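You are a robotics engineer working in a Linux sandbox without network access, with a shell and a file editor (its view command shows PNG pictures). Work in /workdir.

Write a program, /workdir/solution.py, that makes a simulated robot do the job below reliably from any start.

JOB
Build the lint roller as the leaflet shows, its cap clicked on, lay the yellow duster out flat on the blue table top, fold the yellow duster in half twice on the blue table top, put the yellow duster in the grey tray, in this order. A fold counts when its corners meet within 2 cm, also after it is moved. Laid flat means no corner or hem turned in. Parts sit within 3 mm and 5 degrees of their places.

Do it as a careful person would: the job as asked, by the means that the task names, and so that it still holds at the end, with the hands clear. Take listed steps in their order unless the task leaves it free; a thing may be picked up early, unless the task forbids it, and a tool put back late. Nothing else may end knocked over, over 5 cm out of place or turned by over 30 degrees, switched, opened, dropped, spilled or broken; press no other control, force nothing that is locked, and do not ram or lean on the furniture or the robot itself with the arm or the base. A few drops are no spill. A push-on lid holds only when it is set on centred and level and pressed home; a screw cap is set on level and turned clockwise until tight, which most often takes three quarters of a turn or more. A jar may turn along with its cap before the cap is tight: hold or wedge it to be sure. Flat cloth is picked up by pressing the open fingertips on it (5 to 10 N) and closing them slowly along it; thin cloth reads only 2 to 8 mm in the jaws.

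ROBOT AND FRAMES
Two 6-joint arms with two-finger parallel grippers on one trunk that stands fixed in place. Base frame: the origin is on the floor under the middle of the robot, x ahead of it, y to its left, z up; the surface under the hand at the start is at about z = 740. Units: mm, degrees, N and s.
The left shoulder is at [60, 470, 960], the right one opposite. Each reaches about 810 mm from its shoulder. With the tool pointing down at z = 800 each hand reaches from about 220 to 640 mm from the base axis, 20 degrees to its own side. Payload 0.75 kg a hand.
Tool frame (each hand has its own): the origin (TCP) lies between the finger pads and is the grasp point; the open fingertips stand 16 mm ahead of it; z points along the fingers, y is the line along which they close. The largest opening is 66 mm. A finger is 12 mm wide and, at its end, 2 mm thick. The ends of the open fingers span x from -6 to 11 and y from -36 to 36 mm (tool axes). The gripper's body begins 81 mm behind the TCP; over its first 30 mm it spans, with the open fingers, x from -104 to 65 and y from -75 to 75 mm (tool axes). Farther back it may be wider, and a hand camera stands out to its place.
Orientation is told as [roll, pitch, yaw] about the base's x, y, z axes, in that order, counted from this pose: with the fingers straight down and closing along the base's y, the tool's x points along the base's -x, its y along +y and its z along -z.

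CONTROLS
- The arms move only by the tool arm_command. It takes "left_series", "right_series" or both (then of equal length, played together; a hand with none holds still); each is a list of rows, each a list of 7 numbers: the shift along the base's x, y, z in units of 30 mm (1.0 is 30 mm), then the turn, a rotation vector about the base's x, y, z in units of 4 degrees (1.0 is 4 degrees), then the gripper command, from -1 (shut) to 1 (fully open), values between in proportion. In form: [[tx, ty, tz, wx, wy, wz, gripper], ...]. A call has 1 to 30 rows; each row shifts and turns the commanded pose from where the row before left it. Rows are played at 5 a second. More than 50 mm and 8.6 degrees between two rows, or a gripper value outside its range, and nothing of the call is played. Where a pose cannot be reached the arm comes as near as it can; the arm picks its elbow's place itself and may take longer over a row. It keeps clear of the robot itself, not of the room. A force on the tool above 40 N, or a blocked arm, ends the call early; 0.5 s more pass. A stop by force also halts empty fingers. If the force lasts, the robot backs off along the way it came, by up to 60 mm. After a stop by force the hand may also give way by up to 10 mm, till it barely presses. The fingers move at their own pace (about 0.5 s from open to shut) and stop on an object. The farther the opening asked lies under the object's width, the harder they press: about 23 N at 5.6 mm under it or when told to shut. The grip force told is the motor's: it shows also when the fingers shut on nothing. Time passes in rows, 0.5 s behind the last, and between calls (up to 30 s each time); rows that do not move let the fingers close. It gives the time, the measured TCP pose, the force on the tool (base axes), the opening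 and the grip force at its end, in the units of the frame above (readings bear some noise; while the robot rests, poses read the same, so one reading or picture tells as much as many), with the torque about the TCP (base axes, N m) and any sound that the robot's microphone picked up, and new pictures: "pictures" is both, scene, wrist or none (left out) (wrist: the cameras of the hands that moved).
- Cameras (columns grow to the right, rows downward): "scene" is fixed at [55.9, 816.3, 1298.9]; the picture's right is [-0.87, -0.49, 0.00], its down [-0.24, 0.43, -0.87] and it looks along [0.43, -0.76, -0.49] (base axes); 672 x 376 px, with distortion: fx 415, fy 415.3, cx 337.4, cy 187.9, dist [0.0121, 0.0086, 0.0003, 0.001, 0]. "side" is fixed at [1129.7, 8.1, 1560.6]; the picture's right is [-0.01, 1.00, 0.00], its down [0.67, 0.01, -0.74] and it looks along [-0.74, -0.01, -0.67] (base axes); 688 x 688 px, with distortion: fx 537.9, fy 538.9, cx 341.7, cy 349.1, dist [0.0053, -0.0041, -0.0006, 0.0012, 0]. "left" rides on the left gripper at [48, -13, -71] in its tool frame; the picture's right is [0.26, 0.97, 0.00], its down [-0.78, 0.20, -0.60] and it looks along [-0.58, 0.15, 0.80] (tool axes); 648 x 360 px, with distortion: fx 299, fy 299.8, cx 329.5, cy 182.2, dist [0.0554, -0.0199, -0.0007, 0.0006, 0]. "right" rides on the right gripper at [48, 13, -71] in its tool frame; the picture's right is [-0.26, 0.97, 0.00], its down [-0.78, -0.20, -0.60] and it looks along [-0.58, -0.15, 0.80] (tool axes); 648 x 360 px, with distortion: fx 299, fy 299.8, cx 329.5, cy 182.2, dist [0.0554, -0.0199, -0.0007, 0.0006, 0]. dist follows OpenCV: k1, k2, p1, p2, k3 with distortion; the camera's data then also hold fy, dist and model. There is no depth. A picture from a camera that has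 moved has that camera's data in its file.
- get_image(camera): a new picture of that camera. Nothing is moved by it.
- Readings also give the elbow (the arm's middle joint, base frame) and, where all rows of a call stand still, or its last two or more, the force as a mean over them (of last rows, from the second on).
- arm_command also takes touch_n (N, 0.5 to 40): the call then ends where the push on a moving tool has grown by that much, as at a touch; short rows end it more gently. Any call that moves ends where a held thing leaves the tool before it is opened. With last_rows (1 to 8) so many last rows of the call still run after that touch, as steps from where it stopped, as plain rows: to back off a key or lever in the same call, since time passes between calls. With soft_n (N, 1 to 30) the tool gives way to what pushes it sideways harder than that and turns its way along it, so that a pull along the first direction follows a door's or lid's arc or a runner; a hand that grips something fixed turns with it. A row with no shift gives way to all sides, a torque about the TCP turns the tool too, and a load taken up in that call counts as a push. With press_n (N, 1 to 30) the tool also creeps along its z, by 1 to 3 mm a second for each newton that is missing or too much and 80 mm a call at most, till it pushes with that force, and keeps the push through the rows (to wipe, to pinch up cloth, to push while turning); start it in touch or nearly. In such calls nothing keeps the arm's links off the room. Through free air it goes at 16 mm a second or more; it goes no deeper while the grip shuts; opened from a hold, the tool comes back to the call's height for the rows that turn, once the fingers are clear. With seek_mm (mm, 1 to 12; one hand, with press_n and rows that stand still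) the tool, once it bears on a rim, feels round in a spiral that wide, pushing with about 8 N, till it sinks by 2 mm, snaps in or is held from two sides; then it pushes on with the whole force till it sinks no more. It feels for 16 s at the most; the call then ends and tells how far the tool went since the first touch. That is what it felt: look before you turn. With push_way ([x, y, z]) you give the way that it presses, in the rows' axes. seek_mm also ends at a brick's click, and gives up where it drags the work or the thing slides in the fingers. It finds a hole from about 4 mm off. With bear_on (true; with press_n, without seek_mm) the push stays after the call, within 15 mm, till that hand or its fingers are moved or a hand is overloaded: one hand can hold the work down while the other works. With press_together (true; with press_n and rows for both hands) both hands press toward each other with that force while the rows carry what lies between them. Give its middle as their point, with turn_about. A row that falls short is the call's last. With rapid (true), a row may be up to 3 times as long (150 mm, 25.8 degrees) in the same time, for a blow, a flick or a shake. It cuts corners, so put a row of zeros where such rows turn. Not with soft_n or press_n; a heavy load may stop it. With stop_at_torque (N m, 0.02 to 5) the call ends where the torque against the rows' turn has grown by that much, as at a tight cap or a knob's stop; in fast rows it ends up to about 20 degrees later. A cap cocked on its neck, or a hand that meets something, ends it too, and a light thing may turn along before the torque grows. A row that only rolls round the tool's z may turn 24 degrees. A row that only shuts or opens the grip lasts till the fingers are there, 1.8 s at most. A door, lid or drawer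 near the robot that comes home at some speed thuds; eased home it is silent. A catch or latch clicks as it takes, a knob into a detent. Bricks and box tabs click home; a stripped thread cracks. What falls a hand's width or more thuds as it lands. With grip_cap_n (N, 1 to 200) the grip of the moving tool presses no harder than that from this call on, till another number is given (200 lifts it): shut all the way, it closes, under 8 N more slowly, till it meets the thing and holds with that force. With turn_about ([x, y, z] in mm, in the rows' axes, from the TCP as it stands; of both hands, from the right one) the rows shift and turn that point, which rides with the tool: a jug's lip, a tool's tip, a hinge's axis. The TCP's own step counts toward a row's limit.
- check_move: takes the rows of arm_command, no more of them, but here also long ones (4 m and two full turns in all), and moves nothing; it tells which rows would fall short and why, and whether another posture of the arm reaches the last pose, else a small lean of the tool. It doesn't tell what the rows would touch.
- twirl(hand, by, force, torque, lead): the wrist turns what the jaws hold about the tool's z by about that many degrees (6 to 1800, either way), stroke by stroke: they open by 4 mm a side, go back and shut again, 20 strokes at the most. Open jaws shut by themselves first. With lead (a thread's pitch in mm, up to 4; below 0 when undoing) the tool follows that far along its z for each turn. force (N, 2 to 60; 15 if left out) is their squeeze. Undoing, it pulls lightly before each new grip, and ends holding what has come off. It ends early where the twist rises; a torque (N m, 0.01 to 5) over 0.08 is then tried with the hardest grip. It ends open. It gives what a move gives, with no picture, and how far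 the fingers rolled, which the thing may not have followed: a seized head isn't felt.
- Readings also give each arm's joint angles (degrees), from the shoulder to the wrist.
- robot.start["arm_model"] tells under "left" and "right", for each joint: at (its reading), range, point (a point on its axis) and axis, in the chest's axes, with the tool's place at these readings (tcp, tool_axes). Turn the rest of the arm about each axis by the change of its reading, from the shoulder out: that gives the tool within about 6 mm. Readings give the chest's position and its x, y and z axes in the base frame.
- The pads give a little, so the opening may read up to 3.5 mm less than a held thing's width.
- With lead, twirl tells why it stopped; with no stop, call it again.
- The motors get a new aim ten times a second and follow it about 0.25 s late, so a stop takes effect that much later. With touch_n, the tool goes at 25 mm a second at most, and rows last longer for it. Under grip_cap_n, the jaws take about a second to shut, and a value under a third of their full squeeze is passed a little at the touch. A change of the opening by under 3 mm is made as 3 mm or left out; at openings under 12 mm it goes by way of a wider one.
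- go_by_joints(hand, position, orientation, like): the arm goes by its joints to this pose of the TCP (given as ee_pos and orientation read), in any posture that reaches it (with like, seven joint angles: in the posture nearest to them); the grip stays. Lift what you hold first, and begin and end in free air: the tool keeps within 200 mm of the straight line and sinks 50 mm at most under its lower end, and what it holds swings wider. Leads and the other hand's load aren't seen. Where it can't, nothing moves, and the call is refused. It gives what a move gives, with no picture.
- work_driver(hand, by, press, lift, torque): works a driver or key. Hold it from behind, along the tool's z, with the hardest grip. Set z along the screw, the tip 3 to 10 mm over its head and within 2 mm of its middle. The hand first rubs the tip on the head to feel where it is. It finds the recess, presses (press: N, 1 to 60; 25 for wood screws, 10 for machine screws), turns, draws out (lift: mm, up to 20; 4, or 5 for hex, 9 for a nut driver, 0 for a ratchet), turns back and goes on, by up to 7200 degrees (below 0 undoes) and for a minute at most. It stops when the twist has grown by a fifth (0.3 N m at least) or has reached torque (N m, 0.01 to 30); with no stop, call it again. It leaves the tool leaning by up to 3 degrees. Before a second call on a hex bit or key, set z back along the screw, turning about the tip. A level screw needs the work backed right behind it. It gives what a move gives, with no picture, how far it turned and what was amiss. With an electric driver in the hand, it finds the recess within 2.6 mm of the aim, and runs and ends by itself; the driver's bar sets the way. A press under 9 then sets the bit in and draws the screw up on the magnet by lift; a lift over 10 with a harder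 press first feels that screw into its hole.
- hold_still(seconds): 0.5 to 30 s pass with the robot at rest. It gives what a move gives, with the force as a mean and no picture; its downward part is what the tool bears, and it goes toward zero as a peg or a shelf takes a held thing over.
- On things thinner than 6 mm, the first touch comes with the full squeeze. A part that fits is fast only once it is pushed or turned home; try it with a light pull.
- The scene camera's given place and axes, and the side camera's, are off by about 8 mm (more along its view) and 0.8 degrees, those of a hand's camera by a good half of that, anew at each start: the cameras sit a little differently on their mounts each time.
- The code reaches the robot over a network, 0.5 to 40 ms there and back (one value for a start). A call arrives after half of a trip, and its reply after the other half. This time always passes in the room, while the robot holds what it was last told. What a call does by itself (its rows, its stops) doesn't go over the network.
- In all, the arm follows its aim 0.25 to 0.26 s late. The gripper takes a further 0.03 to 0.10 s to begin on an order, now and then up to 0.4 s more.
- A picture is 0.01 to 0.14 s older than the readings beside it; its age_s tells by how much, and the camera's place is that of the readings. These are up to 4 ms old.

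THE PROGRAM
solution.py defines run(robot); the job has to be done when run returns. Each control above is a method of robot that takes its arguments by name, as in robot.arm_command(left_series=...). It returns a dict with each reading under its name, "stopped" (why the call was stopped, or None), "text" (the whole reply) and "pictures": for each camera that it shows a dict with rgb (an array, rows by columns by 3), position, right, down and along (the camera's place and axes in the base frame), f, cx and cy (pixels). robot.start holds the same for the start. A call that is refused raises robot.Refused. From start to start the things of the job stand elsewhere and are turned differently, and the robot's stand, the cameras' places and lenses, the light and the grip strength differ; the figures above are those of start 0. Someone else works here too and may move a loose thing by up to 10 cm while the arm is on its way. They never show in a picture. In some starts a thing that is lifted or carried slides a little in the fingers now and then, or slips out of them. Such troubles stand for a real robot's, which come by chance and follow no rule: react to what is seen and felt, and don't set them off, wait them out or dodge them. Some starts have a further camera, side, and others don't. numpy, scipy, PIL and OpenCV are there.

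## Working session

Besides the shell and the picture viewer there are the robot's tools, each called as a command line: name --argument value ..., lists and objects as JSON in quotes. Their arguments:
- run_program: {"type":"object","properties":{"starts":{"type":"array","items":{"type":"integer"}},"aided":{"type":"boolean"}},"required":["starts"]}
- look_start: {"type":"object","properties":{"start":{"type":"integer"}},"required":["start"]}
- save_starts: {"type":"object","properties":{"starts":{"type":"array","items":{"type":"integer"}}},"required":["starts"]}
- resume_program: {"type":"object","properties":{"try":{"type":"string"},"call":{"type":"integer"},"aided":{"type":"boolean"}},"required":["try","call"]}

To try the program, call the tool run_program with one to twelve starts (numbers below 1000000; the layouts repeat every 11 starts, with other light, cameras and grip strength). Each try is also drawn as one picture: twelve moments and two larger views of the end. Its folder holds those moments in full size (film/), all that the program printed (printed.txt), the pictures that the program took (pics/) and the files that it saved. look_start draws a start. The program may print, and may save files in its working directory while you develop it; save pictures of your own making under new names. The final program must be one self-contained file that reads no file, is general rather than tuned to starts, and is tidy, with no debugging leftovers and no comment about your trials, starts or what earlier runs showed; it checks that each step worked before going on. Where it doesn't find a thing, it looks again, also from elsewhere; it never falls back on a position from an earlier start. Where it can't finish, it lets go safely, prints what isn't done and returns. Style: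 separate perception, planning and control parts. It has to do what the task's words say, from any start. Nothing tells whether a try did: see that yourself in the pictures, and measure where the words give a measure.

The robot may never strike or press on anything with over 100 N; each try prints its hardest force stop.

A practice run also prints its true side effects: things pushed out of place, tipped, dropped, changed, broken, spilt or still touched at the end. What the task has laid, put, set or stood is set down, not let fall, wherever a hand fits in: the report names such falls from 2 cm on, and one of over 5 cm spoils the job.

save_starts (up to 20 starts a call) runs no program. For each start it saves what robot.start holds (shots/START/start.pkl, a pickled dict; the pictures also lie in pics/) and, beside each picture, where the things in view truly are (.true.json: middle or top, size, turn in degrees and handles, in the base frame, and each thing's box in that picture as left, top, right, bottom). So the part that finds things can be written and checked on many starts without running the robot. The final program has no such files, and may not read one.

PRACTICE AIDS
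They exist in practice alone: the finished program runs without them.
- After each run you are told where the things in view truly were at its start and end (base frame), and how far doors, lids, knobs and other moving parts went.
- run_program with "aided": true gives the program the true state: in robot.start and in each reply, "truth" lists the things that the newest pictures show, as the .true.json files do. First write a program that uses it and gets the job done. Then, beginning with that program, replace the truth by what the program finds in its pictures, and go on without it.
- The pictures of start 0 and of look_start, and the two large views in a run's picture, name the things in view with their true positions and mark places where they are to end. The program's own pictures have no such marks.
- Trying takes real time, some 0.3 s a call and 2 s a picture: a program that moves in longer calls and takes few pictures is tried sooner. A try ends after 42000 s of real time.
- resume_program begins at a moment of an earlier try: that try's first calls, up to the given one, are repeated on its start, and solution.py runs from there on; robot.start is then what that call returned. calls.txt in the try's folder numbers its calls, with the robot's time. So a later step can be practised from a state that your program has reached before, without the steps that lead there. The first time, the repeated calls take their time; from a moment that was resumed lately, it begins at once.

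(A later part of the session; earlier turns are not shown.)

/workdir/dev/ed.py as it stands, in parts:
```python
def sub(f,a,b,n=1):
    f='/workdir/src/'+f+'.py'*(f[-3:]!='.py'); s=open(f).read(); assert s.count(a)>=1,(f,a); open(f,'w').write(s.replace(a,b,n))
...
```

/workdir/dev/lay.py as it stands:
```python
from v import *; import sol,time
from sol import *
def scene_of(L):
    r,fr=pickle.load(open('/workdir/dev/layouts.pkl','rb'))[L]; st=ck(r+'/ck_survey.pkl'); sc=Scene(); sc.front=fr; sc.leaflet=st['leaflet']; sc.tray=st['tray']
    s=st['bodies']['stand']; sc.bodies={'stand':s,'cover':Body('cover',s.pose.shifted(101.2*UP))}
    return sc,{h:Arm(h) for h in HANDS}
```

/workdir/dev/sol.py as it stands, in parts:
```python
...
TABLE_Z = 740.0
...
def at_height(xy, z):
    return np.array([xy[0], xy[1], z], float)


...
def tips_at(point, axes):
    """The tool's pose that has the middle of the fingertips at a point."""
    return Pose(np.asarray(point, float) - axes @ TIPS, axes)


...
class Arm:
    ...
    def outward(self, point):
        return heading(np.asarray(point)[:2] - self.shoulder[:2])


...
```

```bash
cd /workdir; cat src/c_scene.py; sed -n 530,564p src/e_planning.py; cat dev/dry8.py; cat dev/cl.py
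```

```text
# ======================================================================================
# Perception: the things on the table
# ======================================================================================

PARTS_AREA = (180, -250), (700, 560)
LEAFLET_SIZE = (195, 420, 265)
LEAFLET_LEAN = 36
TRAY_SIZE, TRAY_RIM, TRAY_FLOOR = 250, 770.0, 744.0


def find_parts(views, name, low, high, spread=(4, 4, 3, 1.5, 1.5, 1)):
    """The (view, fit) pairs that agree on where a standing thing is."""
    sightings = [(view, fit) for view in views for fit in find_standing(view, name, low, high, spread)
                 if fit.quality > 0.45]
    group = agreeing(sightings, 4.5 * spread[0])
    return group if any(fit.quality > 0.6 for _, fit in group) else []


def others_than(bodies, *names):
    return [body for name, body in bodies.items() if name not in names]


def sight(bodies, view, name):
    """A standing part as the view shows it at or near its known place, or None."""
    known = bodies[name]
    near = find_standing(view, name, known.pose.p[:2] - 60, known.pose.p[:2] + 60, (3, 3, 2, 1, 1, 1))
    guesses = [Body(name, known.pose.shifted([x, y, 0])) for x, y in product((0, -5, 5), repeat=2)]
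    fits = [fit_body(view, body, (2, 2, 2, 0.7, 0.7, 1), 8, others_than(bodies, name))
            for body in guesses + [fit.body for fit in near if fit.quality > 0.4]]
    best = max(fits, key=lambda fit: fit.quality * (len(fit.match.points) >= 25))
    note('sight',name,round(best.quality,2),len(best.match.points),best.body.pose.p-known.pose.p) #D
    if best.quality < 0.55 or len(best.match.points) < 25:
        return None
    return Body(name, Pose(best.body.pose.p, np.eye(3)))


def still_there(bodies, view, name):
    fit = fit_body(view, bodies[name], (2, 2, 1.5, 0.5, 0.5, 1), 4, others_than(bodies, name))
    return fit.quality > 0.6 and len(fit.match.points) >= 25


def fit_held(view, body, spread, others=(), slip=12):
    """Fit a part in the fingers, which close along its y axis; it may have turned between them, and slid down by a slip."""
    def fit(x=0, z=0, turn=0, wider=0.0):
        return fit_body(view, body, spread + wider * np.array([1, 0, 1, 0, 2, 0]), 6 if slip else 4, others,
                        flats=True, pivot=HOLDS[body.name].height, start=[x, 0, z, 0, turn, 0], swell=0.3)

    near = fit()
    if near.quality > 0.6 + slip / 200 or not slip:
        return near
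    far = max((fit(*start, wider=6.0) for start in product((-6, 0, 6), range(-slip, 7, 6), (-12, 0, 12))),
              key=lambda fit: fit.quality * (len(fit.match.points) > 0.7 * len(near.match.points)))
    return far if far.quality > max(near.quality + 0.12, 0.6) else near


def contrast_map(views, colour, grid):
    """From 1 where the views show the colour at the grid's points to -1 where they show the table."""
    total, count = np.zeros(grid.shape[:2], np.float32), 0.5
    for view in views:
        pixels = view.project(grid)
        total += view.sample((view.colours[colour] - view.colours["table"]) * view.free, pixels)
        count = count + view.sample(view.free.astype(np.float32), pixels)
    return total / count


def find_patch(views, colour, low, high, z, inside, around, turns):
    """The pose at which a rectangle shows a colour and the rest of a larger one shows the table.

    The rectangles are (lowest x, highest x, half the width in y) in the pose's own frame.
    """
    pitch = 4.0
    grid = level_grid(low, high, z, pitch)
    contrast = contrast_map(views, colour, grid)
    offsets = np.moveaxis(np.mgrid[-62:63, -62:63], 0, -1) * pitch
    best = 0.45, None
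    for turn in turns:
        x, y = offsets @ toward(turn), np.abs(offsets @ toward(turn + 90))
        core, whole = ((x > a) & (x < b) & (y < c) for a, b, c in (inside, around))
        kernel = core / core.sum() - (whole & ~core) / (whole & ~core).sum()
        score = cv2.filter2D(contrast, -1, kernel.astype(np.float32), borderType=cv2.BORDER_CONSTANT)
        if score.max() > best[0]:
            best = score.max(), Pose(grid.reshape(-1, 3)[score.argmax()], rot([0, 0, turn]))
    return best[1]


def find_leaflet(views):
    """The middle of the foot of the leaflet's face, with x pointing away from the robot."""
    half = LEAFLET_SIZE[1] / 2
    return find_patch(views, "white", (380, -250), (850, 750), TABLE_Z,
                      (0, 30, half), (-30, 30, half + 20), range(-30, 31, 2))


def find_tray(views):
    """The middle of the tray at the height of its rim."""
    half = TRAY_SIZE / 2
    return find_patch(views, "grey", (150, -750), (750, -50), TRAY_RIM,
                      (-half, half, half), (-half - 25, half + 25, half + 25), range(-44, 45, 2))


def find_table_front(views):
    """The x at which the table begins."""
    grid = level_grid((140, -300), (420, 300), TABLE_Z, 2.0)
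    table, seen = np.zeros((2, len(grid)))
    for view in views:
        pixels = view.project(grid)
        table += view.sample(view.colours["table"] * view.free, pixels).sum(1)
        seen += view.sample(view.free.astype(np.float32), pixels).sum(1)
    return grid[np.cumsum(table / np.maximum(seen, 1) - 0.25).argmin(), 0, 0]
    for _, goal in sorted(options, key=lambda option: option[0])[:20]:
        if can_fold_strip(scene, arms, goal.centre, toward(goal.angle + 180)):
            for grips in ((115, 65), (100, 60)):
                stops = pinwheel(strip, goal, grips)
                best = max(best, (ease_of(scene, arms, stops), (goal.centre, stops)), key=lambda pair: pair[0])
                LAST[0]=max(best[0],-999) #D
                if best[0] > 0:
                    return best[1]
    return best[1]


def closing_along(way, near):
    """That azimuth, of the two at which the fingers close along a way, which is nearer to a given one."""
    return near + (heading(way) - near) % 180 - 90


def plan_smoothing(scene, arms, corner, outward):
    """How to stroke out a corner of the duster: how far to draw it nearer first, the hand, its axes and its way; or None."""
    scene = copy(scene)
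    scene.arms = {}
    for by, turn, hand, lean in product(range(0, 201, 40), (0, 15, -15, 30, -30), HANDS, (0, 8, 16, 22)):
        arm, way = arms[hand], toward(heading(outward) + turn)
        axes = tool_axes(closing_along(way, arm.outward(corner)), lean)
        places = [corner - (by + 8) * outward - back * way for back in (STROKE, STROKE / 3)]
        if all(suits(scene, arm, tips_at(at_height(place, TABLE_Z), axes), 20) for place in places):
            return by, hand, axes, way
    return None


def squaring(tray, top):
    """The stops on which a hand slides the folded duster until the tray's walls have pushed back the layers that jut out."""
    ways = np.array([max(np.vstack([tray.R.T[:2, :2], -tray.R.T[:2, :2]]), key=way.dot) for way in top.ways])
    goal = tray.p[:2] - np.where(top.juts > 10, TRAY_WALLS - 1, CLOTH_SIZE / 4) @ ways
    return [Pose(at_height(corner + 65 * sum(sides), TRAY_FLOOR + 5), tool_axes(heading(sum(sides)), 0))
            for corner, sides in ((top.corner, top.ways), (goal, ways))]
from lay import *
import sys,inspect,traceback
from copy import copy
sol.note=lambda *a:(print('    height',a[2]) if a and isinstance(a[0],Line) else None); sol.duster=lambda *a,**k:np.zeros((4,3)); sol.closeup=sol.gaps=lambda *a:None; sol.checkpoint=lambda *a:None; sol.LAST=[0]
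class Dry(Rig):
    def __init__(s,L):
        s.scene,s.arms=scene_of(L); s.p=dict(PARKED); s.openings=dict.fromkeys(HANDS,OPEN); s.held=dict.fromkeys(HANDS); s.w={}
    def pose(s,h): return s.p[h]
    def width(s,h): return max(s.openings[h],3)
    def torque(s,h): return np.zeros(3)
    def force(s,h): return np.zeros(3)
    def look(s,h,**k): return None
    def play(s,paths,rest=1,opening=None,gradually=False,**o):
        tag='/'.join(f.function for f in inspect.stack(0)[1:6][::-1] if f.function not in('<module>','move_all','move','lead','grip','settle','one'))
        for h in paths:
            if opening is not None: s.openings[h]=opening
        for i in range(max(map(len,paths.values()))):
            for h,p in paths.items():
                if i<len(p): s.p[h]=p[i]
            s.scene.arms={h:s.arms[h].capsules(s.p[h]) for h in HANDS}; bare=copy(s.scene); bare.arms={}
            for h,p in paths.items():
                if i>=len(p): continue
                pts=hand_points(s.arms[h],s.width(h))[::2]; t=tuple(int(x) for x in s.tips(h))
                skip=['tray'] if s.scene.in_tray([s.tips(h)],20) else []
                for k,v,lim in (('room',bare.room(s.arms[h],p[i],pts,skip),8),('arms',s.scene.room(s.arms[h],p[i],pts,skip),-12),('lee',s.arms[h].leeway(p[i]),1.5)):
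                    if v<lim: s.w[tag,h,k]=min(s.w.get((tag,h,k),(999,)),(round(v),t,round(lean_of(p[i]))))
    def flush(s,tag):
        for k,v in s.w.items(): print('   ',tag,*k,v)
        s.w={}

from types import SimpleNamespace as NS
Dry.robot=NS(get_image=lambda **k:None); Dry.time_left=lambda s:1e5
def rect(c,a,b,ang=0): return np.array([c+s*a/2*toward(ang)+t*b/2*toward(ang+90) for s,t in((-1,-1),(1,-1),(1,1),(-1,1))])
def one(L):
    out=[]
    sol.note=lambda *a:(out.append(f'{a[2] and (a[2][0].round().astype(int).tolist(),a[2][1][0],a[2][2])}') if isinstance(a[0],str) and a[0]=='=SMOOTH' else None)
    d=Dry(L); sp=Spreading(d); sc=d.scene
    def step(tag,f,at):
        park(d); d.travel('right',plan_gaze(sc,d.arms['right'],at,400,15) or PARKED['right'],opening=OPEN); d.w={}; t=time.time()
        try: f()
        except Setback as e: out.append(f'{tag} SETBACK {e}')
        out.extend(f'\n    {tag} {k[0][-28:]} {k[1]} {k[2]} {v}' for k,v in d.w.items())
        if time.time()-t>4: out.append(f'{tag} {time.time()-t:.0f}s')
    c=np.array([sp.ground.near+180,sp.middle])
    for a in (45,-45,135,-135): step(f'smooth{a}',lambda:smooth_corner(d,c+249*toward(a),toward(a)),c+[120,0])
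    def tl(c,a,b,way,juts=(20,0)):
        p,w=corner_of(rect(np.array(c),a,b),toward(way)); return TopLayer(p,np.array(w),np.array(juts),1)
    step('peel2',lambda:peel(d,tl([385,sp.middle],175,350,-45),TABLE_Z),c)
    step('peel4',lambda:peel(d,tl([370,-75],175,175,45),TABLE_Z),c)
    step('peelT',lambda:peel(d,tl(sc.tray.p[:2]+[0,24],175,175,135),TRAY_FLOOR),sc.tray.p[:2])
    sol.look_in_tray=lambda rig:None; sol.check_layers=lambda *a:None; sol.find_top_layer=lambda *a:tl(sc.tray.p[:2]+[0,-15],175,175,135)
    step('square',lambda:square_up(d,toward(135)),sc.tray.p[:2])
    if L==0: out.append(str([(p.p[:2]-sc.tray.p[:2],heading(p.R[:,1])-90) for p in squaring(sc.tray,sol.find_top_layer())]))
    return f'L{L} '+' '.join(out)
from multiprocessing import Pool
for r in Pool(2).imap(one,range(11)): print(r)


def duster(rig,cam='side',tag=''):
    rig.robot.get_image(camera='side' if 'side' in rig.robot.start['pictures'] else 'scene'); t=SPY[0].truth.get('duster')
    if t is None: note(tag); return np.zeros((4,3))
    note(tag,[[int(x) for x in c] for c in t['own_corners']],'open',t['lies_open'],'top',t['top_z'],{k:v for k,v in t.items() if k not in('name','centre','corners','top_z','own_corners','lies_open')} or '')
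    return np.array(t['own_corners'])
def START(): return int(os.getcwd().split('start')[-1])
def show(sil,tag,marks=(),corners=True):
    im=np.zeros((*sil.mask.shape,3),np.float32); w=np.zeros(sil.mask.shape,np.float32)
    for v in sil.views:
        px=v.project(sil.grid); ray=unit(sil.grid-v.camera.p); k=v.sample(v.free.astype(np.float32),px)*ray[...,2]**2
        better=k>w; im[better]=v.sample(v.smooth,px)[better]; w=np.maximum(w,k)
    s=2 if sil.pitch>=1 else 1
    im=cv2.resize((255*(im/255)**0.8).astype(np.uint8),None,fx=s,fy=s,interpolation=cv2.INTER_CUBIC); f=lambda p:tuple(int(round(u)) for u in ((np.asarray(p)[:2]-sil.low)/sil.pitch+.5)[::-1]*s)
    for p,k in zip(sil.rim[::3],sil.sure[::3]): im[f(p)[::-1][0]%im.shape[0],f(p)[::-1][1]%im.shape[1]]=(0,0,255) if k else (255,0,255)
    for p in marks: cv2.circle(im,f(p),3,(255,0,0),-1)
    if corners and 'duster' in SPY[0].truth:
        for p in SPY[0].truth['duster']['own_corners']: cv2.circle(im,f(p),5,(0,255,0),1)
    if sil.pitch>1.5 and sil.area>0:
        c=f(sil.centre()); im=cv2.getRectSubPix(im,(520,520),c)
    cv2.imwrite(f'sil_{SPY[0].n:03d}_{tag}.png',im[::-1,::-1,::-1])
def RUN(): return int(os.getcwd().split('/')[-1].split('_')[0])
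def own(rig):
    rig.robot.get_image(camera='side'); return np.array(SPY[0].truth['duster']['own_corners'])[:,:2]
LIMIT=4300
def budget():
    if time.time()-SPY[0].t0>LIMIT: raise Failure('dev time limit')
def gaps(rig,tag):
    c=duster(rig,tag=tag); note('GAPS',np.sort(norm(c[:,None,:2]-c[None,:,:2])[np.triu_indices(4,1)]).round(),'rel',(c-c.mean(0)).round().astype(int).tolist()); return c
def closeup(rig,tag):
    c=gaps(rig,tag); mid=np.array(SPY[0].truth['duster']['centre'][:2]) if 'duster' in SPY[0].truth else None
    if c[0,0]>0:
        for g in [c] if tag!='=FOLD1' else [c[np.argsort(c[:,1])[k:k+2]] for k in (2,0)]:
            p=g[g[:,2].argmin(),:2]; gaze(rig,'right',[p+40*unit(mid-p)-20*toward(15)],230,15)
        note('closeup')
def layers(rig,tag,inward,along,off=0):
    rig.robot.get_image(camera='side' if 'side' in rig.robot.start['pictures'] else 'scene'); t=SPY[0].truth.get('duster'); tips=rig.tips('right')
    c=np.array(t['own_corners']) if t else np.zeros((4,3)); d=c-tips
    note('=L',tag,'w',rig.width('right'),tips,np.c_[-d[:,:2]@inward+off,-d[:,:2]@along,d[:,2]].round().astype(int).tolist())
```

```bash
cd /workdir; cat src/f_control.py; cat src/d_cloth.py; cat build.py; ls dev/*.py | head -150 | tr '\n' ' '
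```

```text
# ======================================================================================
# Control
# ======================================================================================

# The real time, in seconds, that the job may take.
TIME_LIMIT = 38000


class Rig:
    """Moves the hands to true poses and takes their pictures.

    Every move starts from where the tool is read to be, so the joints' lag never adds up.
    """

    # How far the command of each joint must turn back before friction lets the joint follow.
    DEAD_BAND = np.array([0.6, 0.9, 0.9, 0.1, 0.1, 0.1])

    def __init__(self, robot):
        self.robot, self.reply = robot, robot.start
        self.arms = {hand: Arm(hand) for hand in HANDS}
        self.openings = {hand: OPEN if self.width(hand) > 60 else SHUT for hand in HANDS}
        self.ways = {hand: np.zeros(6) for hand in HANDS}
        self.held = dict.fromkeys(HANDS)
        self.heard = []
        self.scene = Scene()
        self.deadline = time.time() + TIME_LIMIT

    def time_left(self):
        return self.deadline - time.time()

    def pose(self, hand):
        return self.arms[hand].corrected(*self.arms[hand].reading(self.reply))

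    def tips(self, hand):
        return self.pose(hand).to_world(TIPS)

    def width(self, hand):
        return self.reply[hand + "_grip_width"]

    def force(self, hand):
        return np.array(self.reply.get(hand + "_mean force", self.reply[hand + "_force"]))

    def torque(self, hand):
        return np.array(self.reply[hand + "_ft_torque"])

    def _rows(self, hand, path, count, opening, gradually):
        arm = self.arms[hand]
        angles = [arm.joints(pose) - arm.offsets for pose in [self.pose(hand)] + list(path)]
        told, first_ways, turning = [arm.pose(angles[0])], self.ways[hand], angles[0]
        for q in angles[1:]:
            moved = np.abs(q - turning) > 0.04
            self.ways[hand] = np.where(moved, np.sign(q - turning), self.ways[hand])
            turning = np.where(moved, q, turning)
            told.append(arm.pose(q + (self.ways[hand] - first_ways) * self.DEAD_BAND / 2))
        told += told[-1:] * (count - len(path))
        last = self.openings[hand] = self.openings[hand] if opening is None else opening
        first = np.clip(self.width(hand), SHUT, OPEN) if gradually else last
        return np.array([np.r_[(b.p - a.p) / 30, rotvec(b.R @ a.R.T) / 4, width / 33 - 1]
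                         for a, b, width in zip(told, told[1:], np.linspace(first, last, count))])

    def play(self, paths, rest=1, opening=None, gradually=False, **options):
        """Lead the hands along their paths, one pose a row. Returns why it was stopped, if it was.

        The fingers go to the opening at once, or gradually over all the rows.
        """
        count = max(map(len, paths.values())) + rest
        rows = {hand: self._rows(hand, path, count, opening, gradually) for hand, path in paths.items()}
        # Rows that are longer than the robot takes are split.
        parts = 1 + int(max(max(norm(r[:, :3]).max() / 1.62, norm(r[:, 3:6]).max() / 2.1) for r in rows.values()))
        rows = {hand: np.repeat(r / np.r_[[parts] * 6, 1], parts, 0).tolist() for hand, r in rows.items()}
        for first in range(0, count * parts, 30):
            series = {hand + "_series": r[first:first + 30] for hand, r in rows.items()}
            self.reply = self.robot.arm_command(**series, **options)
            self.heard.append(str(self.reply.get("heard", "")))
            if self.reply["stopped"]:
                break
        self.scene.arms = {hand: arm.capsules(self.pose(hand)) for hand, arm in self.arms.items()}
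        return self.reply["stopped"]

    def move_all(self, goals, pace=40.0, **options):
        return self.play({hand: straight(self.pose(hand), goal, pace) for hand, goal in goals.items()}, **options)

    def move(self, hand, goal, pace=40.0, **options):
        return self.move_all({hand: goal}, pace, **options)

    def shift(self, hand, by, **options):
        return self.move(hand, self.pose(hand).shifted(by), **options)

    def grip(self, hands, opening, rest=2, **options):
        return self.play(dict.fromkeys(hands, []), rest, opening, **options)

    def travel(self, hand, goal, **options):
        """Go to a pose that may be far off, clear of the things on the table. Returns why it was stopped, if it was."""
        arm, held = self.arms[hand], self.held[hand]
        points = hand_points(arm, self.width(hand), held)
        for _ in range(3):
            path = plan_route(self.scene, arm, self.pose(hand), goal, points, 28.0 if held else 38.0)
            stopped = self.play({hand: path}, **options)
            if stopped or norm(self.pose(hand).p - goal.p) < 35:
                break
            note('travel short',hand,self.pose(hand).p,goal.p) #D
        return stopped

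    def lead(self, stops, pace=25.0, **options):
        """Lead the tips of one or both hands in step through their stops."""
        paths = plan_lead(self.arms, {hand: self.pose(hand) for hand in stops}, stops, pace)
        r=self.play(paths, **options) #D
        for h in stops: #D
            if norm(self.tips(h)-stops[h][-1].p)>22: note('SHORT',h,self.tips(h),stops[h][-1].p) #D
        return r #D
        return self.play(paths, **options)

    def settle(self, hand, goal, within=1.0, tries=8):
        """Take up the joints' friction until the tool is at the goal."""
        for _ in range(tries):
            step = self.pose(hand).step_to(goal)
            if norm(step[:3]) < within and norm(step[3:]) < within:
                return
            self.move(hand, goal, rest=0)

    def look(self, hand, **options):
        """A picture of the hand's camera, once the arm is at rest."""
        self.play({hand: []}, pictures="wrist", **options)
        return View(self.arms[hand], self.reply["pictures"][hand], self.reply)


# ======================================================================================
# Perception: the duster
# ======================================================================================

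CLOTH_SIZE = 350.0
CLOTH_Z = TABLE_Z + 1.5
CLOTH_AREA = (150, -660), (790, 440)
# Red lines divide the duster into six strips each way.
LINE_SPACING = CLOTH_SIZE / 6


class Silhouette:
    """Where the views show the duster over the table; what any of them shows bare is left out."""

    def __init__(self, views, low, high, pitch, z=CLOTH_Z):
        grid = level_grid(low, high, z, pitch)
        self.views, self.low, self.pitch, self.z = views, grid[0, 0, :2], pitch, z
        cloth, bare = np.zeros((2, *grid.shape[:2]), np.float32)
        for view in views:
            pixels, yellow = view.project(grid), view.colours["yellow"]
            cloth = np.maximum(cloth, view.sample(yellow * view.free, pixels))
            bare = np.maximum(bare, view.sample((1 - yellow) * view.free * np.maximum(
                view.colours["table"], view.colours["lit"]), pixels))
        mask = cv2.morphologyEx(((cloth > 0.5) & (bare < 0.5)).astype(np.uint8), cv2.MORPH_OPEN, np.ones((2, 2)))
        contours = cv2.findContours(mask, cv2.RETR_EXTERNAL, cv2.CHAIN_APPROX_NONE)[0]
        contour = max(contours, key=cv2.contourArea, default=np.zeros((1, 1, 2), np.int32))
        self.mask = cv2.drawContours(np.zeros_like(mask), [contour], 0, 1, -1)
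        self.depth = pitch * (cv2.distanceTransform(self.mask, cv2.DIST_L2, 5) - 0.5)
        self.area = pitch ** 2 * cv2.contourArea(contour)
        columns, rows = contour[:, 0].T
        self.rim = grid[rows, columns, :2]
        # Where the rim has no bare table next to it, the duster may go on out of sight.
        size = 2 * int(np.ceil(5 / pitch)) + 1
        self.sure = cv2.dilate(bare, np.ones((size, size), np.uint8))[rows, columns] > 0.5
        self.grid=grid #D

    def inside(self, points):
        """How far the points lie within the rim."""
        cells = ((points - self.low) / self.pitch).astype(np.float32).reshape(len(points), -1, 2)
        return cv2.remap(self.depth, cells[..., 1], cells[..., 0], cv2.INTER_LINEAR).reshape(points.shape[:-1])

    def centre(self):
        return self.low + self.pitch * np.argwhere(self.mask).mean(0)

    def tip(self, way):
        """The point of the rim that lies farthest along a direction."""
        return self.rim[(self.rim @ way).argmax()]

    def corners(self):
        """The corners, counterclockwise, of the four straight lines that fit the rim best."""
        corners = cv2.boxPoints(cv2.minAreaRect(self.rim.astype(np.float32))).astype(float)
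        corners = corners[np.argsort([heading(corner - corners.mean(0)) for corner in corners])]
        for reach in (25, 10, 5):
            lines = []
            for a, b in zip(corners, np.roll(corners, -1, 0)):
                share = (self.rim - a) @ (b - a) / norm(b - a) ** 2
                points = self.rim[self.sure & (distance_to_segment(self.rim, a, b) < reach) & (np.abs(share - 0.5) < 0.46)]
                points = points if len(points) > 10 else np.array([a, b])
                dx, dy, x, y = cv2.fitLine(points.astype(np.float32), cv2.DIST_HUBER, 1.0, 0.01, 0.01).ravel()
                lines.append([dy, -dx, dx * y - dy * x])
            meets = np.cross(np.roll(lines, 1, 0), lines)
            if np.abs(meets[:, 2]).min() < 0.5:
                break
            corners = meets[:, :2] / meets[:, 2:]
        return corners


def sides_of(corners):
    return norm(np.roll(corners, -1, 0) - corners)


def rim_faults(silhouette, corners):
    """How far each corner is cut off, and how far the rim strays from the sides between the corners."""
    rim = silhouette.rim[silhouette.sure]
    stray = np.min([distance_to_segment(rim, a, b) for a, b in zip(corners, np.roll(corners, -1, 0))], 0)
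    return norm(rim - corners[:, None]).min(1), np.percentile(stray, 99)


def side_along(corners, direction):
    """The side of a rectangle, as a vector, that points most nearly in a direction."""
    return max(np.roll(corners, -1, 0) - corners, key=lambda side: unit(side) @ direction)


def corner_of(corners, direction):
    """The corner of a rectangle that lies farthest along a direction, and the ways in which its sides run from it."""
    corner, after, _, before = np.roll(corners, -(corners @ direction).argmax(), 0)
    return corner, (unit(after - corner), unit(before - corner))


def cloth_pixels(view, place, azimuth, alongs, acrosses, z):
    """The pixels of a grid on the cloth round a place: rows along the azimuth, columns across it."""
    points = place + alongs[:, None, None] * toward(azimuth) + acrosses[:, None] * toward(azimuth + 90)
    return view.project(np.insert(points, 2, z, 2))


def find_edge(view, place, azimuth, z):
    """How far from a place, along the azimuth, the duster begins; None if that doesn't show."""
    alongs = np.arange(-45, 20, 0.5)
    pixels = cloth_pixels(view, place, azimuth, alongs, np.arange(-12.0, 13), z)
    yellow = view.colours["yellow"] * np.maximum(view.free, view.colours["lit"])
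    steps = view.sample(yellow - (1 - yellow) * np.maximum(view.free, view.colours["table"]), pixels).mean(1)
    edge = np.cumsum(steps).argmin()
    return alongs[edge] if steps[:edge].sum() < -5 and steps[edge:].sum() > 10 else None


def find_corner(view, guess, ways, z=CLOTH_Z + 2):
    """The duster's corner near a guessed place, from which its sides run two given ways; None if it doesn't show."""
    def fit(start):
        edges = [find_edge(view, start + 12 * a + 16 * b, heading(a), z) for a, b in (ways, ways[::-1])]
        return None if None in edges else start + sum((12 + edge) * way for edge, way in zip(edges, ways))

    for shift in sorted(product((0, 22, -22), repeat=2), key=norm):
        corner = fit(guess + np.array(shift) @ ways)
        if corner is not None:
            better = fit(corner)
            return corner if better is None else better
    return None


def corner_grid(corner, ways, size, z):
    """A point for each square millimetre of a square whose sides run two given ways from a corner."""
    return np.insert(corner + np.moveaxis(np.mgrid[:size, :size], 0, -1) @ np.array(ways), 2, z, 2)


def unevenness(view, corner, ways, margin, z):
    """How clearly a hem or a pleat shows in the plain square at the duster's corner, more than a margin within its edges."""
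    pixels = view.project(corner_grid(corner, ways, 55, z))
    green = np.log(view.sample(view.smooth[..., 1], pixels) + 8)
    ridges = np.abs(cv2.GaussianBlur(green, (0, 0), 3.5) - cv2.GaussianBlur(green, (0, 0), 1))
    ridges *= cv2.erode(view.sample(view.free.astype(np.float32), pixels), np.ones((13, 13)))
    ridges = np.sort(ridges[margin:41, margin:41], None)
    return ridges[-20:].mean() - 2 * np.median(ridges)


def redness_of(view):
    return np.log((view.smooth[..., 0] + 8) / (view.smooth[..., 1] + 8))


def find_line(view, place, way, alongs, z=CLOTH_Z):
    """At which of some distances from a place a red line crosses a given way on the duster; None if none shows."""
    redness = redness_of(view)
    pixels = [np.hstack([cloth_pixels(view, place, heading(way), alongs + side + more, np.arange(-24.0, 25, 1 + more // 50), z)
                         for more in (0, LINE_SPACING)]) for side in (0, -5, 5)]
    here, *beside = (view.sample(redness, p) for p in pixels)
    weight = np.min([view.sample(view.colours["yellow"] * view.free, p) for p in pixels], 0)
    ridge = (here - 0.25 * np.min(beside, 0) - 0.75 * np.max(beside, 0)) * weight
    strength = np.convolve(ridge.sum(1) / np.maximum(weight.sum(1), 10), np.ones(5) / 5, "same")
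    LAST[0]=round(strength.max(),3) #D
    return alongs[strength.argmax()] if strength.max() > 0.02 else None


# A corner of the folded duster's top layer, the ways in which its sides run from it,
# how far the other layers jut out against these ways, and which share of its red lines is in place.
TopLayer = namedtuple("TopLayer", "corner ways juts whole")


def find_top_layer(cloth, way):
    """The top layer, by its red lines, at that corner of the folded duster which lies farthest along a way."""
    corner, ways = corner_of(cloth.corners(), way)
    grid, reds, weights = corner_grid(corner, ways, 180, cloth.z + 3), [], []
    for view in cloth.views:
        pixels = view.project(grid)
        red = cv2.GaussianBlur(view.sample(redness_of(view), pixels), (0, 0), 1.2)
        reds.append(cv2.morphologyEx(red, cv2.MORPH_TOPHAT, np.ones((15, 15))))
        shown = cv2.erode(view.sample(view.colours["yellow"] * view.free, pixels), np.ones((9, 9))) > 0.5
        weights.append(shown / norm(grid - view.camera.p))
    shown = np.max(weights, 0) > 0
    red = np.choose(np.argmax(weights, 0), reds) * shown
    red, runs = np.maximum(red - np.median(red), 0), np.arange(10, 150)

    def lines(offset, slope):
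        return np.round(offset + LINE_SPACING * np.array([[1], [2]]) + slope * runs).astype(int), runs

    fits, strengths = [], []
    for values, known in ((red, shown), (red.T, shown.T)):
        fits.append(max(product(range(-10, 41), np.linspace(-0.14, 0.14, 29)), key=lambda fit: values[lines(*fit)].sum()))
        strengths.extend(cv2.dilate(values, np.ones((5, 1)))[lines(*fits[-1])][known[lines(*fits[-1])]])
    (a, a_slope), (b, b_slope) = fits
    corner = corner + (a + a_slope * b) * ways[0] + (b + b_slope * a) * ways[1]
    ways = unit(np.array([[1, b_slope], [a_slope, 1]]) @ ways)
    rim = (cloth.rim - corner) @ ways.T
    juts = np.array([-rim[rim[:, 1 - k] < 22, k].min(initial=0) for k in (0, 1)])
    return TopLayer(corner, ways, juts, np.mean(strengths > 0.4 * np.percentile(strengths, 75)) if strengths else 0)
import glob,sys
src=''.join(open(f).read() for f in sorted(glob.glob('/workdir/src/[a-z]_*.py')))
open('/workdir/dev/sol.py','w').write(src)
if len(sys.argv)>1:
    if sys.argv[1]=='final': src=''.join(l for l in src.splitlines(True) if not l.rstrip().endswith('#D'))
    extra='' if sys.argv[1]=='final' else open('/workdir/dev/hooks.py').read()+(open(sys.argv[1]).read() if sys.argv[1]!='dev' else '')
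    open('/workdir/solution.py','w').write(src+extra)
dev/_v.py dev/_x.py dev/cal1.py dev/cal133.py dev/cal2.py dev/cal3.py dev/cal4.py dev/cl.py dev/dry.py dev/dry2.py dev/dry3.py dev/dry5.py dev/dry6.py dev/dry7.py dev/dry8.py dev/ed.py dev/fit0.py dev/flats.py dev/full.py dev/hangs.py dev/hooks.py dev/hull.py dev/kin0.py dev/last.py dev/lay.py dev/lib0.py dev/mix.py dev/names.py dev/near.py dev/p.py dev/plain.py dev/s6v.py dev/seq.py dev/side.py dev/sol.py dev/stacks.py dev/story.py dev/story2.py dev/t1.py dev/t10.py dev/t11.py dev/t12.py dev/t13.py dev/t14.py dev/t15.py dev/t16.py dev/t17.py dev/t18.py dev/t19.py dev/t2.py dev/t20.py dev/t21.py dev/t22.py dev/t23.py dev/t24.py dev/t25.py dev/t26.py dev/t3.py dev/t30.py dev/t31.py dev/t32.py dev/t33.py dev/t34.py dev/t4.py dev/t40.py dev/t41.py dev/t42.py dev/t43.py dev/t5.py dev/t50.py dev/t51.py dev/t52.py dev/t6.py dev/t60.py dev/t61.py dev/t7.py dev/t70.py dev/t71.py dev/t72.py dev/t73.py dev/t74.py dev/t75.py dev/t76.py dev/t77.py dev/t78.py dev/t79.py dev/t8.py dev/t80.py dev/t81.py dev/t82.py dev/t9.py dev/tagpics.py dev/tc.py dev/times.py dev/tq.py dev/v.py dev/wide.py dev/x_all.py dev/x_build.py dev/x_c1.py dev/x_c2.py dev/x_c3.py dev/x_carry.py dev/x_conc.py dev/x_edge.py dev/x_f1.py dev/x_f2.py dev/x_f5.py dev/x_ff.py dev/x_g1.py dev/x_g2.py dev/x_g3.py dev/x_g4.py dev/x_g5.py dev/x_g6.py dev/x_k1.py dev/x_k2.py dev/x_k3.py dev/x_l2.py dev/x_l3.py dev/x_lay.py dev/x_lv.py dev/x_m2.py dev/x_m3.py dev/x_n1.py dev/x_p1.py dev/x_p2.py dev/x_p3.py dev/x_p4.py dev/x_peck.py dev/x_pick.py dev/x_q1.py dev/x_r1.py dev/x_r2.py dev/x_r3.py dev/x_r4.py dev/x_r5.py dev/x_ro.py dev/x_s1.py dev/x_s2.py dev/x_s5.py dev/x_s6.py dev/x_servo.py dev/x_step.py dev/x_survey.py dev/x_t1.py dev/x_t2.py dev/x_t3.py dev/x_t4.py dev/x_t5.py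 
```

```bash
cd /workdir; grep -n "class Scene" -A62 src/e_planning.py; cat dev/hooks.py; cat dev/names.py
```

```text
43:class Scene:
44-    """What is known to stand on the table, and where the arms are."""
45-
46-    def __init__(self):
47-        self.bodies = {}
48-        self.leaflet = self.tray = self.front = None
49-        self.arms = {}
50-
51-    def blocks(self):
52-        """The corners of convex blocks round the standing parts and the leaflet."""
53-        blocks = [body_points(body) for body in self.bodies.values()]
54-        if self.leaflet is not None:
55-            depth, width, height = LEAFLET_SIZE
56-            blocks.append(self.leaflet.to_world(np.vstack([
57-                np.linspace([x, -width / 2, z], [x, width / 2, z], 12) for x, z in ((0, 0), (depth, 0), (depth, height))])))
58-        return blocks
59-
60-    def distance(self, points, skip=()):
61-        """How far each point is from the nearest obstacle other than the table."""
62-        x, _, z = points.T
63-        distances = [np.maximum.reduce([x - 177, z - 835, 780 - z])]
64-        distances += [distance_to(body, points) for name, body in self.bodies.items() if name not in skip]
65-        if self.leaflet is not None:
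66-            x, y, z = self.leaflet.to_local(points).T
67-            cos, sin = toward(LEAFLET_LEAN)
68-            distances.append(np.maximum.reduce([z * sin - x * cos, x - LEAFLET_SIZE[0],
69-                                                np.abs(y) - LEAFLET_SIZE[1] / 2, z - LEAFLET_SIZE[2]]))
70-        if self.tray is not None and "tray" not in skip:
71-            x, y, z = self.tray.to_local(points).T
72-            distances.append(np.maximum(np.maximum(np.abs(x), np.abs(y)) - TRAY_SIZE / 2, z))
73-        return np.min(distances, 0)
74-
75-    def in_tray(self, points, margin):
76-        """Whether all points lie within the tray's outline, and by a margin."""
77-        local = self.tray.to_local([at_height(point, TRAY_RIM) for point in points])
78-        return np.abs(local).max() < TRAY_SIZE / 2 - margin
79-
80-    def room(self, arm, pose, points, skip=()):
81-        """The least room around the arm at a pose; points are the hand's, in the tool frame."""
82-        elbow, wrist, _ = arm.links(arm.joints(pose))
83-        points, forearm = pose.to_world(points), np.linspace(elbow, wrist, 12)
84-        rooms = [self.distance(points, skip).min(), points[:, 2].min() - TABLE_Z + 20,
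85-                 self.distance(forearm, skip).min() - 40]
86-        for hand, capsules in self.arms.items():
87-            for a, b, radius in capsules if hand != arm.hand else ():
88-                rooms += [distance_to_segment(points[::4], a, b).min() - radius,
89-                          distance_to_segment(forearm, a, b).min() - radius - 45]
90-        return min(rooms)
91-
92-
93-def hand_points(arm, opening, held=None):
94-    """Points all over the hand and the body that it holds, in the tool frame."""
95-    return np.vstack([housing_points(arm), finger_points(opening)] + ([body_points(held)] if held else []))
96-
97-
98-def straight(start, goal, pace=38.0, turn=6.2):
99-    """The poses along the straight way to a goal, one for each row."""
100-    step = start.step_to(goal)
101-    count = int(np.ceil(max(norm(step[:3]) / pace, norm(step[3:]) / turn, 1e-3)))
102-    return [between(start, goal, share) for share in np.arange(1, count + 1) / count]
103-
104-
105-def by_joints(arm, start, goal, pace=40.0):


# ---------------- development hooks (never in the final file) ----------------
import sys, pickle, time, traceback, os
np.set_printoptions(suppress=True, linewidth=200, precision=1)
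NAMES={'lint roller handle':'stand','bearing ring':'ring','roller drum':'drum','fresh lint roll':'roll','roller end cap':'cap','roller cover':'cover','yellow duster':'duster','grey tray':'tray','leaflet':'leaflet'}
class Spy:
    def __init__(s, robot):
        s.r=robot; s.start=robot.start; s.Refused=robot.Refused; s.log=[]; s.truth={}; s.n=0; s.t0=time.time(); s.keep('start',{},robot.start)
    def keep(s,name,kw,r):
        d={k:v for k,v in r.items() if k!='text'}; d['call']=name; d['n']=s.n; d['kw']=kw
        f=sys._getframe(2); tags=[]
        while f and f.f_code.co_name!='run': tags.append(f.f_code.co_name); f=f.f_back
        d['tag']='/'.join(tags[::-1])
        if RIG[0] is not None: d['arms']={h:(a.offsets.copy(),tuple(a.mount)) for h,a in RIG[0].arms.items()}
        if d.get('pictures'): d['pictures']={c:{**p,'rgb':cv2.imencode('.jpg',np.asarray(p['rgb']),[1,95,cv2.IMWRITE_JPEG_SAMPLING_FACTOR,cv2.IMWRITE_JPEG_SAMPLING_FACTOR_444])[1]} for c,p in d['pictures'].items()}
        s.log.append(d)
        for t in r.get('truth',[]):
            if t['name'] in NAMES: s.truth[NAMES[t['name']]]=t
        if r.get('stopped') or r.get('heard'): print(f'  [{s.n}] {d["tag"]} stop:',r.get('stopped'),'| sound:',r.get('heard'))
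    def __getattr__(s,name):
        def call(**kw):
            r=getattr(s.r,name)(**kw); s.n+=1; s.keep(name,kw,r); return r
        return call
RIG=[None]; SPY=[None]
def note(*a): print(f'[{SPY[0].n}] t={RIG[0].reply["time_s"]:.0f} rt={time.time()-SPY[0].t0:.0f}',*a)
def plain(x):
    if isinstance(x,Body): return ('B',x.name,tuple(x.pose))
    if isinstance(x,Pose): return ('P',tuple(x))
    return x
def unplain(x):
    if isinstance(x,tuple) and isinstance(x[0],str): return Body(x[1],Pose(*x[2])) if x[0]=='B' else Pose(*x[1])
    return x
def checkpoint(rig,name):
    st=dict(n=SPY[0].n,arms={h:(a.offsets,tuple(a.mount)) for h,a in rig.arms.items()},openings=dict(rig.openings),held={h:plain(b) for h,b in rig.held.items()},
            bodies={n:plain(b) for n,b in rig.scene.bodies.items()},leaflet=plain(rig.scene.leaflet),tray=plain(rig.scene.tray),front=rig.scene.front)
    pickle.dump(st,open(f'ck_{name}.pkl','wb')); note('checkpoint',name)
def restore(rig,path):
    st=pickle.load(open(path,'rb'))
    for h,(o,m) in st['arms'].items(): rig.arms[h].offsets=o; rig.arms[h].mount=Pose(*m)
    rig.openings=st['openings']; rig.held={h:unplain(b) for h,b in st['held'].items()}
    rig.scene.bodies={n:unplain(b) for n,b in st['bodies'].items()}; rig.scene.leaflet=unplain(st['leaflet']); rig.scene.tray=unplain(st['tray'])
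    SPY[0].n=st['n']; rig.scene.front=st.get('front') or rig.scene.bodies['stand'].pose.p[0]-280
def run(robot):
    sys.stdout=open('out.txt','w',buffering=1)
    spy=SPY[0]=Spy(robot); rig=RIG[0]=Rig(spy)
    try: main(rig,spy)
    except Exception: traceback.print_exc(file=sys.stdout)
    pickle.dump(spy.log,open('log.pkl','wb'))
import ast,builtins,symtable,sys,re
src=open('/workdir/solution.py').read(); top=symtable.symtable(src,'s','exec')
defined={s.get_name() for s in top.get_symbols() if s.is_assigned() or s.is_imported() or s.is_namespace()}|set(dir(builtins))
used=set()
def walk(t):
    for s in t.get_symbols():
        if s.is_referenced() and (s.is_global() or t is top):
            used.add(s.get_name())
            if s.get_name() not in defined: print('undefined',s.get_name(),'in',t.get_name())
        if t.get_type()=='function' and s.is_local() and not s.is_referenced() and not s.is_parameter() and s.get_name()!='_' and '-u' in sys.argv:
            if not any(s.get_name() in [x.get_name() for x in c.get_symbols()] for c in t.get_children()): print('unused local',s.get_name(),t.get_name())
    for c in t.get_children(): walk(c)
walk(top)
if '-u' in sys.argv:
    print('unused',sorted(defined-used-set(dir(builtins))))
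    tree=ast.parse(src); attrs={n.attr for n in ast.walk(tree) if isinstance(n,ast.Attribute) and isinstance(n.ctx,ast.Load)}
    print('unused methods',[f.name for c in tree.body if isinstance(c,ast.ClassDef) for f in c.body if isinstance(f,ast.FunctionDef) and f.name not in attrs and f.name[:2]!='__'])
```

```bash
cd /workdir; python3 - <<'E'
import sys; sys.path.insert(0,'/workdir/dev'); from ed import *
sub('e_planning','tips_at(at_height(place, TABLE_Z), axes), 20) for place in places','tips_at(at_height(place, TABLE_Z + 6), axes), 18) for place in places')
E
cat dev/ed.py; python3 build.py; cd dev; time python3 dry8.py
```

```text
def sub(f,a,b,n=1):
    f='/workdir/src/'+f+'.py'*(f[-3:]!='.py'); s=open(f).read(); assert s.count(a)>=1,(f,a); open(f,'w').write(s.replace(a,b,n))
def cut(f,a,b,new=''):
    f='/workdir/src/'+f+'.py'*(f[-3:]!='.py'); s=open(f).read(); i=s.index(a); j=len(s) if b is None else s.index(b,i); open(f,'w').write(s[:i]+new+s[j:])multiprocessing.pool.RemoteTraceback: 
"""
Traceback (most recent call last):
  File "/workdir/dev/dry8.py", line 45, in one
    for a in (45,-45,135,-135): step(f'smooth{a}',lambda:smooth_corner(d,c+249*toward(a),toward(a)),c+[120,0])
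                                ~~~~^^^^^^^^^^^^^^^^^^^^^^^^^^^^^^^^^^^^^^^^^^^^^^^^^^^^^^^^^^^^^^^^^^^^^^^^^^
  File "/workdir/dev/dry8.py", line 40, in step
    try: f()
         ~^^
  File "/workdir/dev/dry8.py", line 45, in <lambda>
    for a in (45,-45,135,-135): step(f'smooth{a}',lambda:smooth_corner(d,c+249*toward(a),toward(a)),c+[120,0])
                                                         ~~~~~~~~~~~~~^^^^^^^^^^^^^^^^^^^^^^^^^^^^^
  File "/workdir/dev/sol.py", line 2301, in smooth_corner
    note('=SMOOTH',corner,plan and (plan[0],plan[1],round(heading(plan[3])))) #D
    ~~~~^^^^^^^^^^^^^^^^^^^^^^^^^^^^^^^^^^^^^^^^^^^^^^^^^^^^^^^^^^^^^^^^^^^^^
  File "/workdir/dev/dry8.py", line 36, in <lambda>
    sol.note=lambda *a:(out.append(f'{a[2] and (a[2][0].round().astype(int).tolist(),a[2][1][0],a[2][2])}') if isinstance(a[0],str) and a[0]=='=SMOOTH' else None)
                                                ^^^^^^^^^^^^^
AttributeError: 'int' object has no attribute 'round'
"""

The above exception was the direct cause of the following exception:

Traceback (most recent call last):
  File "/workdir/dev/dry8.py", line 56, in <module>
    for r in Pool(2).imap(one,range(11)): print(r)
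             ~~~~~~~~~~~~^^^^^^^^^^^^^^^
AttributeError: 'int' object has no attribute 'round'

real	0m1.007s
user	0m1.536s
sys	0m0.063s
```

```bash
cd /workdir/dev; sed -i 's/a\[2\]\[0\].round().astype(int).tolist()/a[2][0]/' dry8.py; time python3 dry8.py
```

```text
L0 (40, 'l', 60) (0, 'r', -45) (0, 'l', 135) (0, 'r', -135) [(array([-22.5,   7.5]), np.float64(-44.99999999999999)), (array([-22.5,  53. ]), np.float64(-44.99999999999999))]
L1 (40, 'l', 45) 
    smooth45 <lambda>/smooth_corner/slide right lee (0, (501, 55, 740), 31) 
    smooth45 >/smooth_corner/slide/unload right lee (0, (502, 56, 746), 31) (0, 'r', -45) (0, 'l', 135) (0, 'r', -135)
L2 (40, 'l', 45) (0, 'r', -45) (0, 'l', 135) (0, 'r', -135)
L3 (40, 'l', 60) (0, 'r', -45) (0, 'l', 135) (0, 'r', -135)
L4 (40, 'l', 45) (0, 'r', -45) (0, 'l', 135) (0, 'r', -120)
L5 (40, 'l', 75) (0, 'r', -45) (0, 'l', 135) (40, 'r', -135)
L6 (80, 'l', 45) (0, 'r', -45) (0, 'l', 135) (40, 'r', -135)
L7 (80, 'r', 75) (0, 'r', -45) (0, 'l', 135) (40, 'r', -135) 
    smooth-135 >/smooth_corner/slide/travel right lee (0, (331, -219, 786), 20) 
    smooth-135 ooth_corner/slide/touch_down right lee (-4, (342, -209, 758), 20) 
    smooth-135 slide/touch_down right lee (-5, (342, -209, 754), 20) 
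    smooth-135 <lambda>/smooth_corner/slide right lee (-7, (344, -207, 740), 20) 
    smooth-135 >/smooth_corner/slide/unload right lee (-6, (344, -207, 745), 20) 
    smooth-135 corner/slide/bring_to_height right lee (-1, (344, -207, 775), 20)
L8 (80, 'l', 30) (0, 'r', -45) (0, 'l', 135) (0, 'r', -135)
L9 (80, 'l', 30) (0, 'r', -45) (0, 'l', 135) (40, 'r', -135) 
    smooth-135 ooth_corner/slide/touch_down right lee (1, (356, -161, 758), 20) 
    smooth-135 slide/touch_down right lee (0, (356, -161, 754), 20) 
    smooth-135 <lambda>/smooth_corner/slide right lee (-2, (358, -159, 740), 20) 
    smooth-135 >/smooth_corner/slide/unload right lee (-1, (358, -159, 746), 20)
L10 (40, 'l', 45) (0, 'r', -45) (0, 'l', 135) (40, 'r', -135)
real	0m28.611s
user	0m52.903s
sys	0m0.148s
```

```bash
cd /workdir; python3 - <<'E'
import sys; sys.path.insert(0,'/workdir/dev'); from ed import *
sub('e_planning','''    scene.arms = {}
    for by, turn, hand, lean in product(range(0, 201, 40)''','''    scene.arms = {}
    # The far corners lie near things that may tip over.
    room = 18 if outward[0] > 0 else 6
    for by, turn, hand, lean in product(range(0, 201, 40)''')
sub('e_planning','tips_at(at_height(place, TABLE_Z + 6), axes), 18) for place in places','tips_at(at_height(place, TABLE_Z + 4), axes), room) for place in places')
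E
python3 build.py; cd dev; time python3 dry8.py; sed -n 28,80p dry7.py
```

```text
L0 (40, 'l', 60) (0, 'r', -45) (0, 'l', 135) (0, 'r', -135) [(array([-22.5,   7.5]), np.float64(-44.99999999999999)), (array([-22.5,  53. ]), np.float64(-44.99999999999999))]
L1 (40, 'l', 45) 
    smooth45 <lambda>/smooth_corner/slide right lee (0, (501, 55, 740), 31) 
    smooth45 >/smooth_corner/slide/unload right lee (0, (502, 56, 746), 31) (0, 'r', -45) (0, 'l', 135) (0, 'r', -135)
L2 (40, 'l', 45) (0, 'r', -45) (0, 'l', 135) (0, 'r', -135)
L3 (40, 'l', 60) (0, 'r', -45) (0, 'l', 135) (0, 'r', -135)
L4 (40, 'l', 45) (0, 'r', -45) (0, 'l', 135) (0, 'r', -135)
L5 (40, 'l', 75) (0, 'r', -45) (0, 'l', 135) (40, 'r', -135)
L6 (80, 'l', 45) (0, 'r', -45) (0, 'l', 135) (0, 'r', -135)
L7 (80, 'r', 75) (0, 'r', -45) (0, 'l', 135) (0, 'r', -120)
L8 (80, 'l', 30) (0, 'r', -45) (0, 'l', 135) (0, 'r', -135)
L9 (80, 'l', 30) (0, 'r', -45) (0, 'l', 135) (0, 'r', -135)
L10 (40, 'l', 45) (0, 'r', -45) (0, 'l', 135) (0, 'r', -135)
        for k,v in s.w.items(): print('   ',tag,*k,v)
        s.w={}
sol.see_corner=lambda rig,hand,guess,ways,**o:guess
sol.find_line=lambda *a:None
sol.see_far_edge=lambda rig,line,ends:ends
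sol.locate_tray=lambda rig:None
def rect(c,a,b,ang=0): return np.array([c+s*a/2*toward(ang)+t*b/2*toward(ang+90) for s,t in((-1,-1),(1,-1),(1,1),(-1,1))])
R=[None]
def lar(rig,centre,size,z=0):
    for ahead in ((-130,0,130) if size[0]>200 else (-70,70)):
        pose=plan_gaze(rig.scene,rig.arms['right'],centre+[ahead,0],400,15)
        if pose is None: print('    no gaze',centre+[ahead,0])
        else: rig.travel('right',pose,opening=OPEN)
    return R[0].pop(0) if len(R[0])>1 else R[0][0]
sol.look_at_rectangle=lar
def one(L,dy=0):
    d=Dry(L); sp=Spreading(d); sc=d.scene
    print('L',L,'front',round(sc.front),'near',round(sp.ground.near),'mid',round(sp.middle),'handle',sc.bodies['stand'].pose.p[:2].round(),'leaflet',sc.leaflet.p[:2].round(),round(heading(sc.leaflet.R[:,0])),flush=True)
    def step(tag,f):
        try: r=f()
        except Setback as e: print('   ',tag,'SETBACK',e,[x.name for x in traceback.extract_tb(sys.exc_info()[2])][2:]); r=None; d.p=dict(PARKED)
        d.flush(tag); return r
    for hx in (125,160):
        park(d); step(f'layflat{hx}',lambda:sp.lay_flat({h:np.array([sp.near+hx,sp.middle+dy+175*s]) for h,s in SIDES.items()}))
    c=np.array([sp.ground.near+178,sp.middle+dy]); R[0]=[rect(c,350,350)]
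    print('    cloth room',sc.distance(np.insert(np.vstack([np.linspace(a,b,20) for a,b in zip(R[0][0],np.roll(R[0][0],1,0))]),2,CLOTH_Z,1),['tray']).min().round())
    c=step('fold1',lambda:fold(d,c,1)); c=np.array([385,sp.middle+dy-5]); R[0]=[rect(c,175,350)]
    c=step('turn',lambda:turn_strip(d,c)); print('    turned',c,sol.LAST[0])
    if c is None: return
    ang=ANG[0]; R[0]=[rect(c,350,175,ang)]
    c2=step('fold2',lambda:fold(d,c,2)); print('    packet',c2,ang)
    c2=np.array([395,c[1]]) if c2 is None else c2
    ready=sc.tray.p[:2]+275*sc.tray.R[:2,1]; R[0]=[rect(c2,175,175,ang),rect(ready,175,175),rect(sc.tray.p[:2],175,175)]
    step('tray',lambda:put_in_tray(d,c2))
ANG=[0]; cf=sol.can_fold_strip
def cfs(scene,arms,centre,way): 
    r=cf(scene,arms,centre,way)
    if r: ANG[0]=round(heading(way))
    return r
sol.can_fold_strip=cfs
if __name__=='__main__':
    for L in map(int,sys.argv[1:]): one(L)
real	0m27.567s
user	0m51.065s
sys	0m0.116s
```

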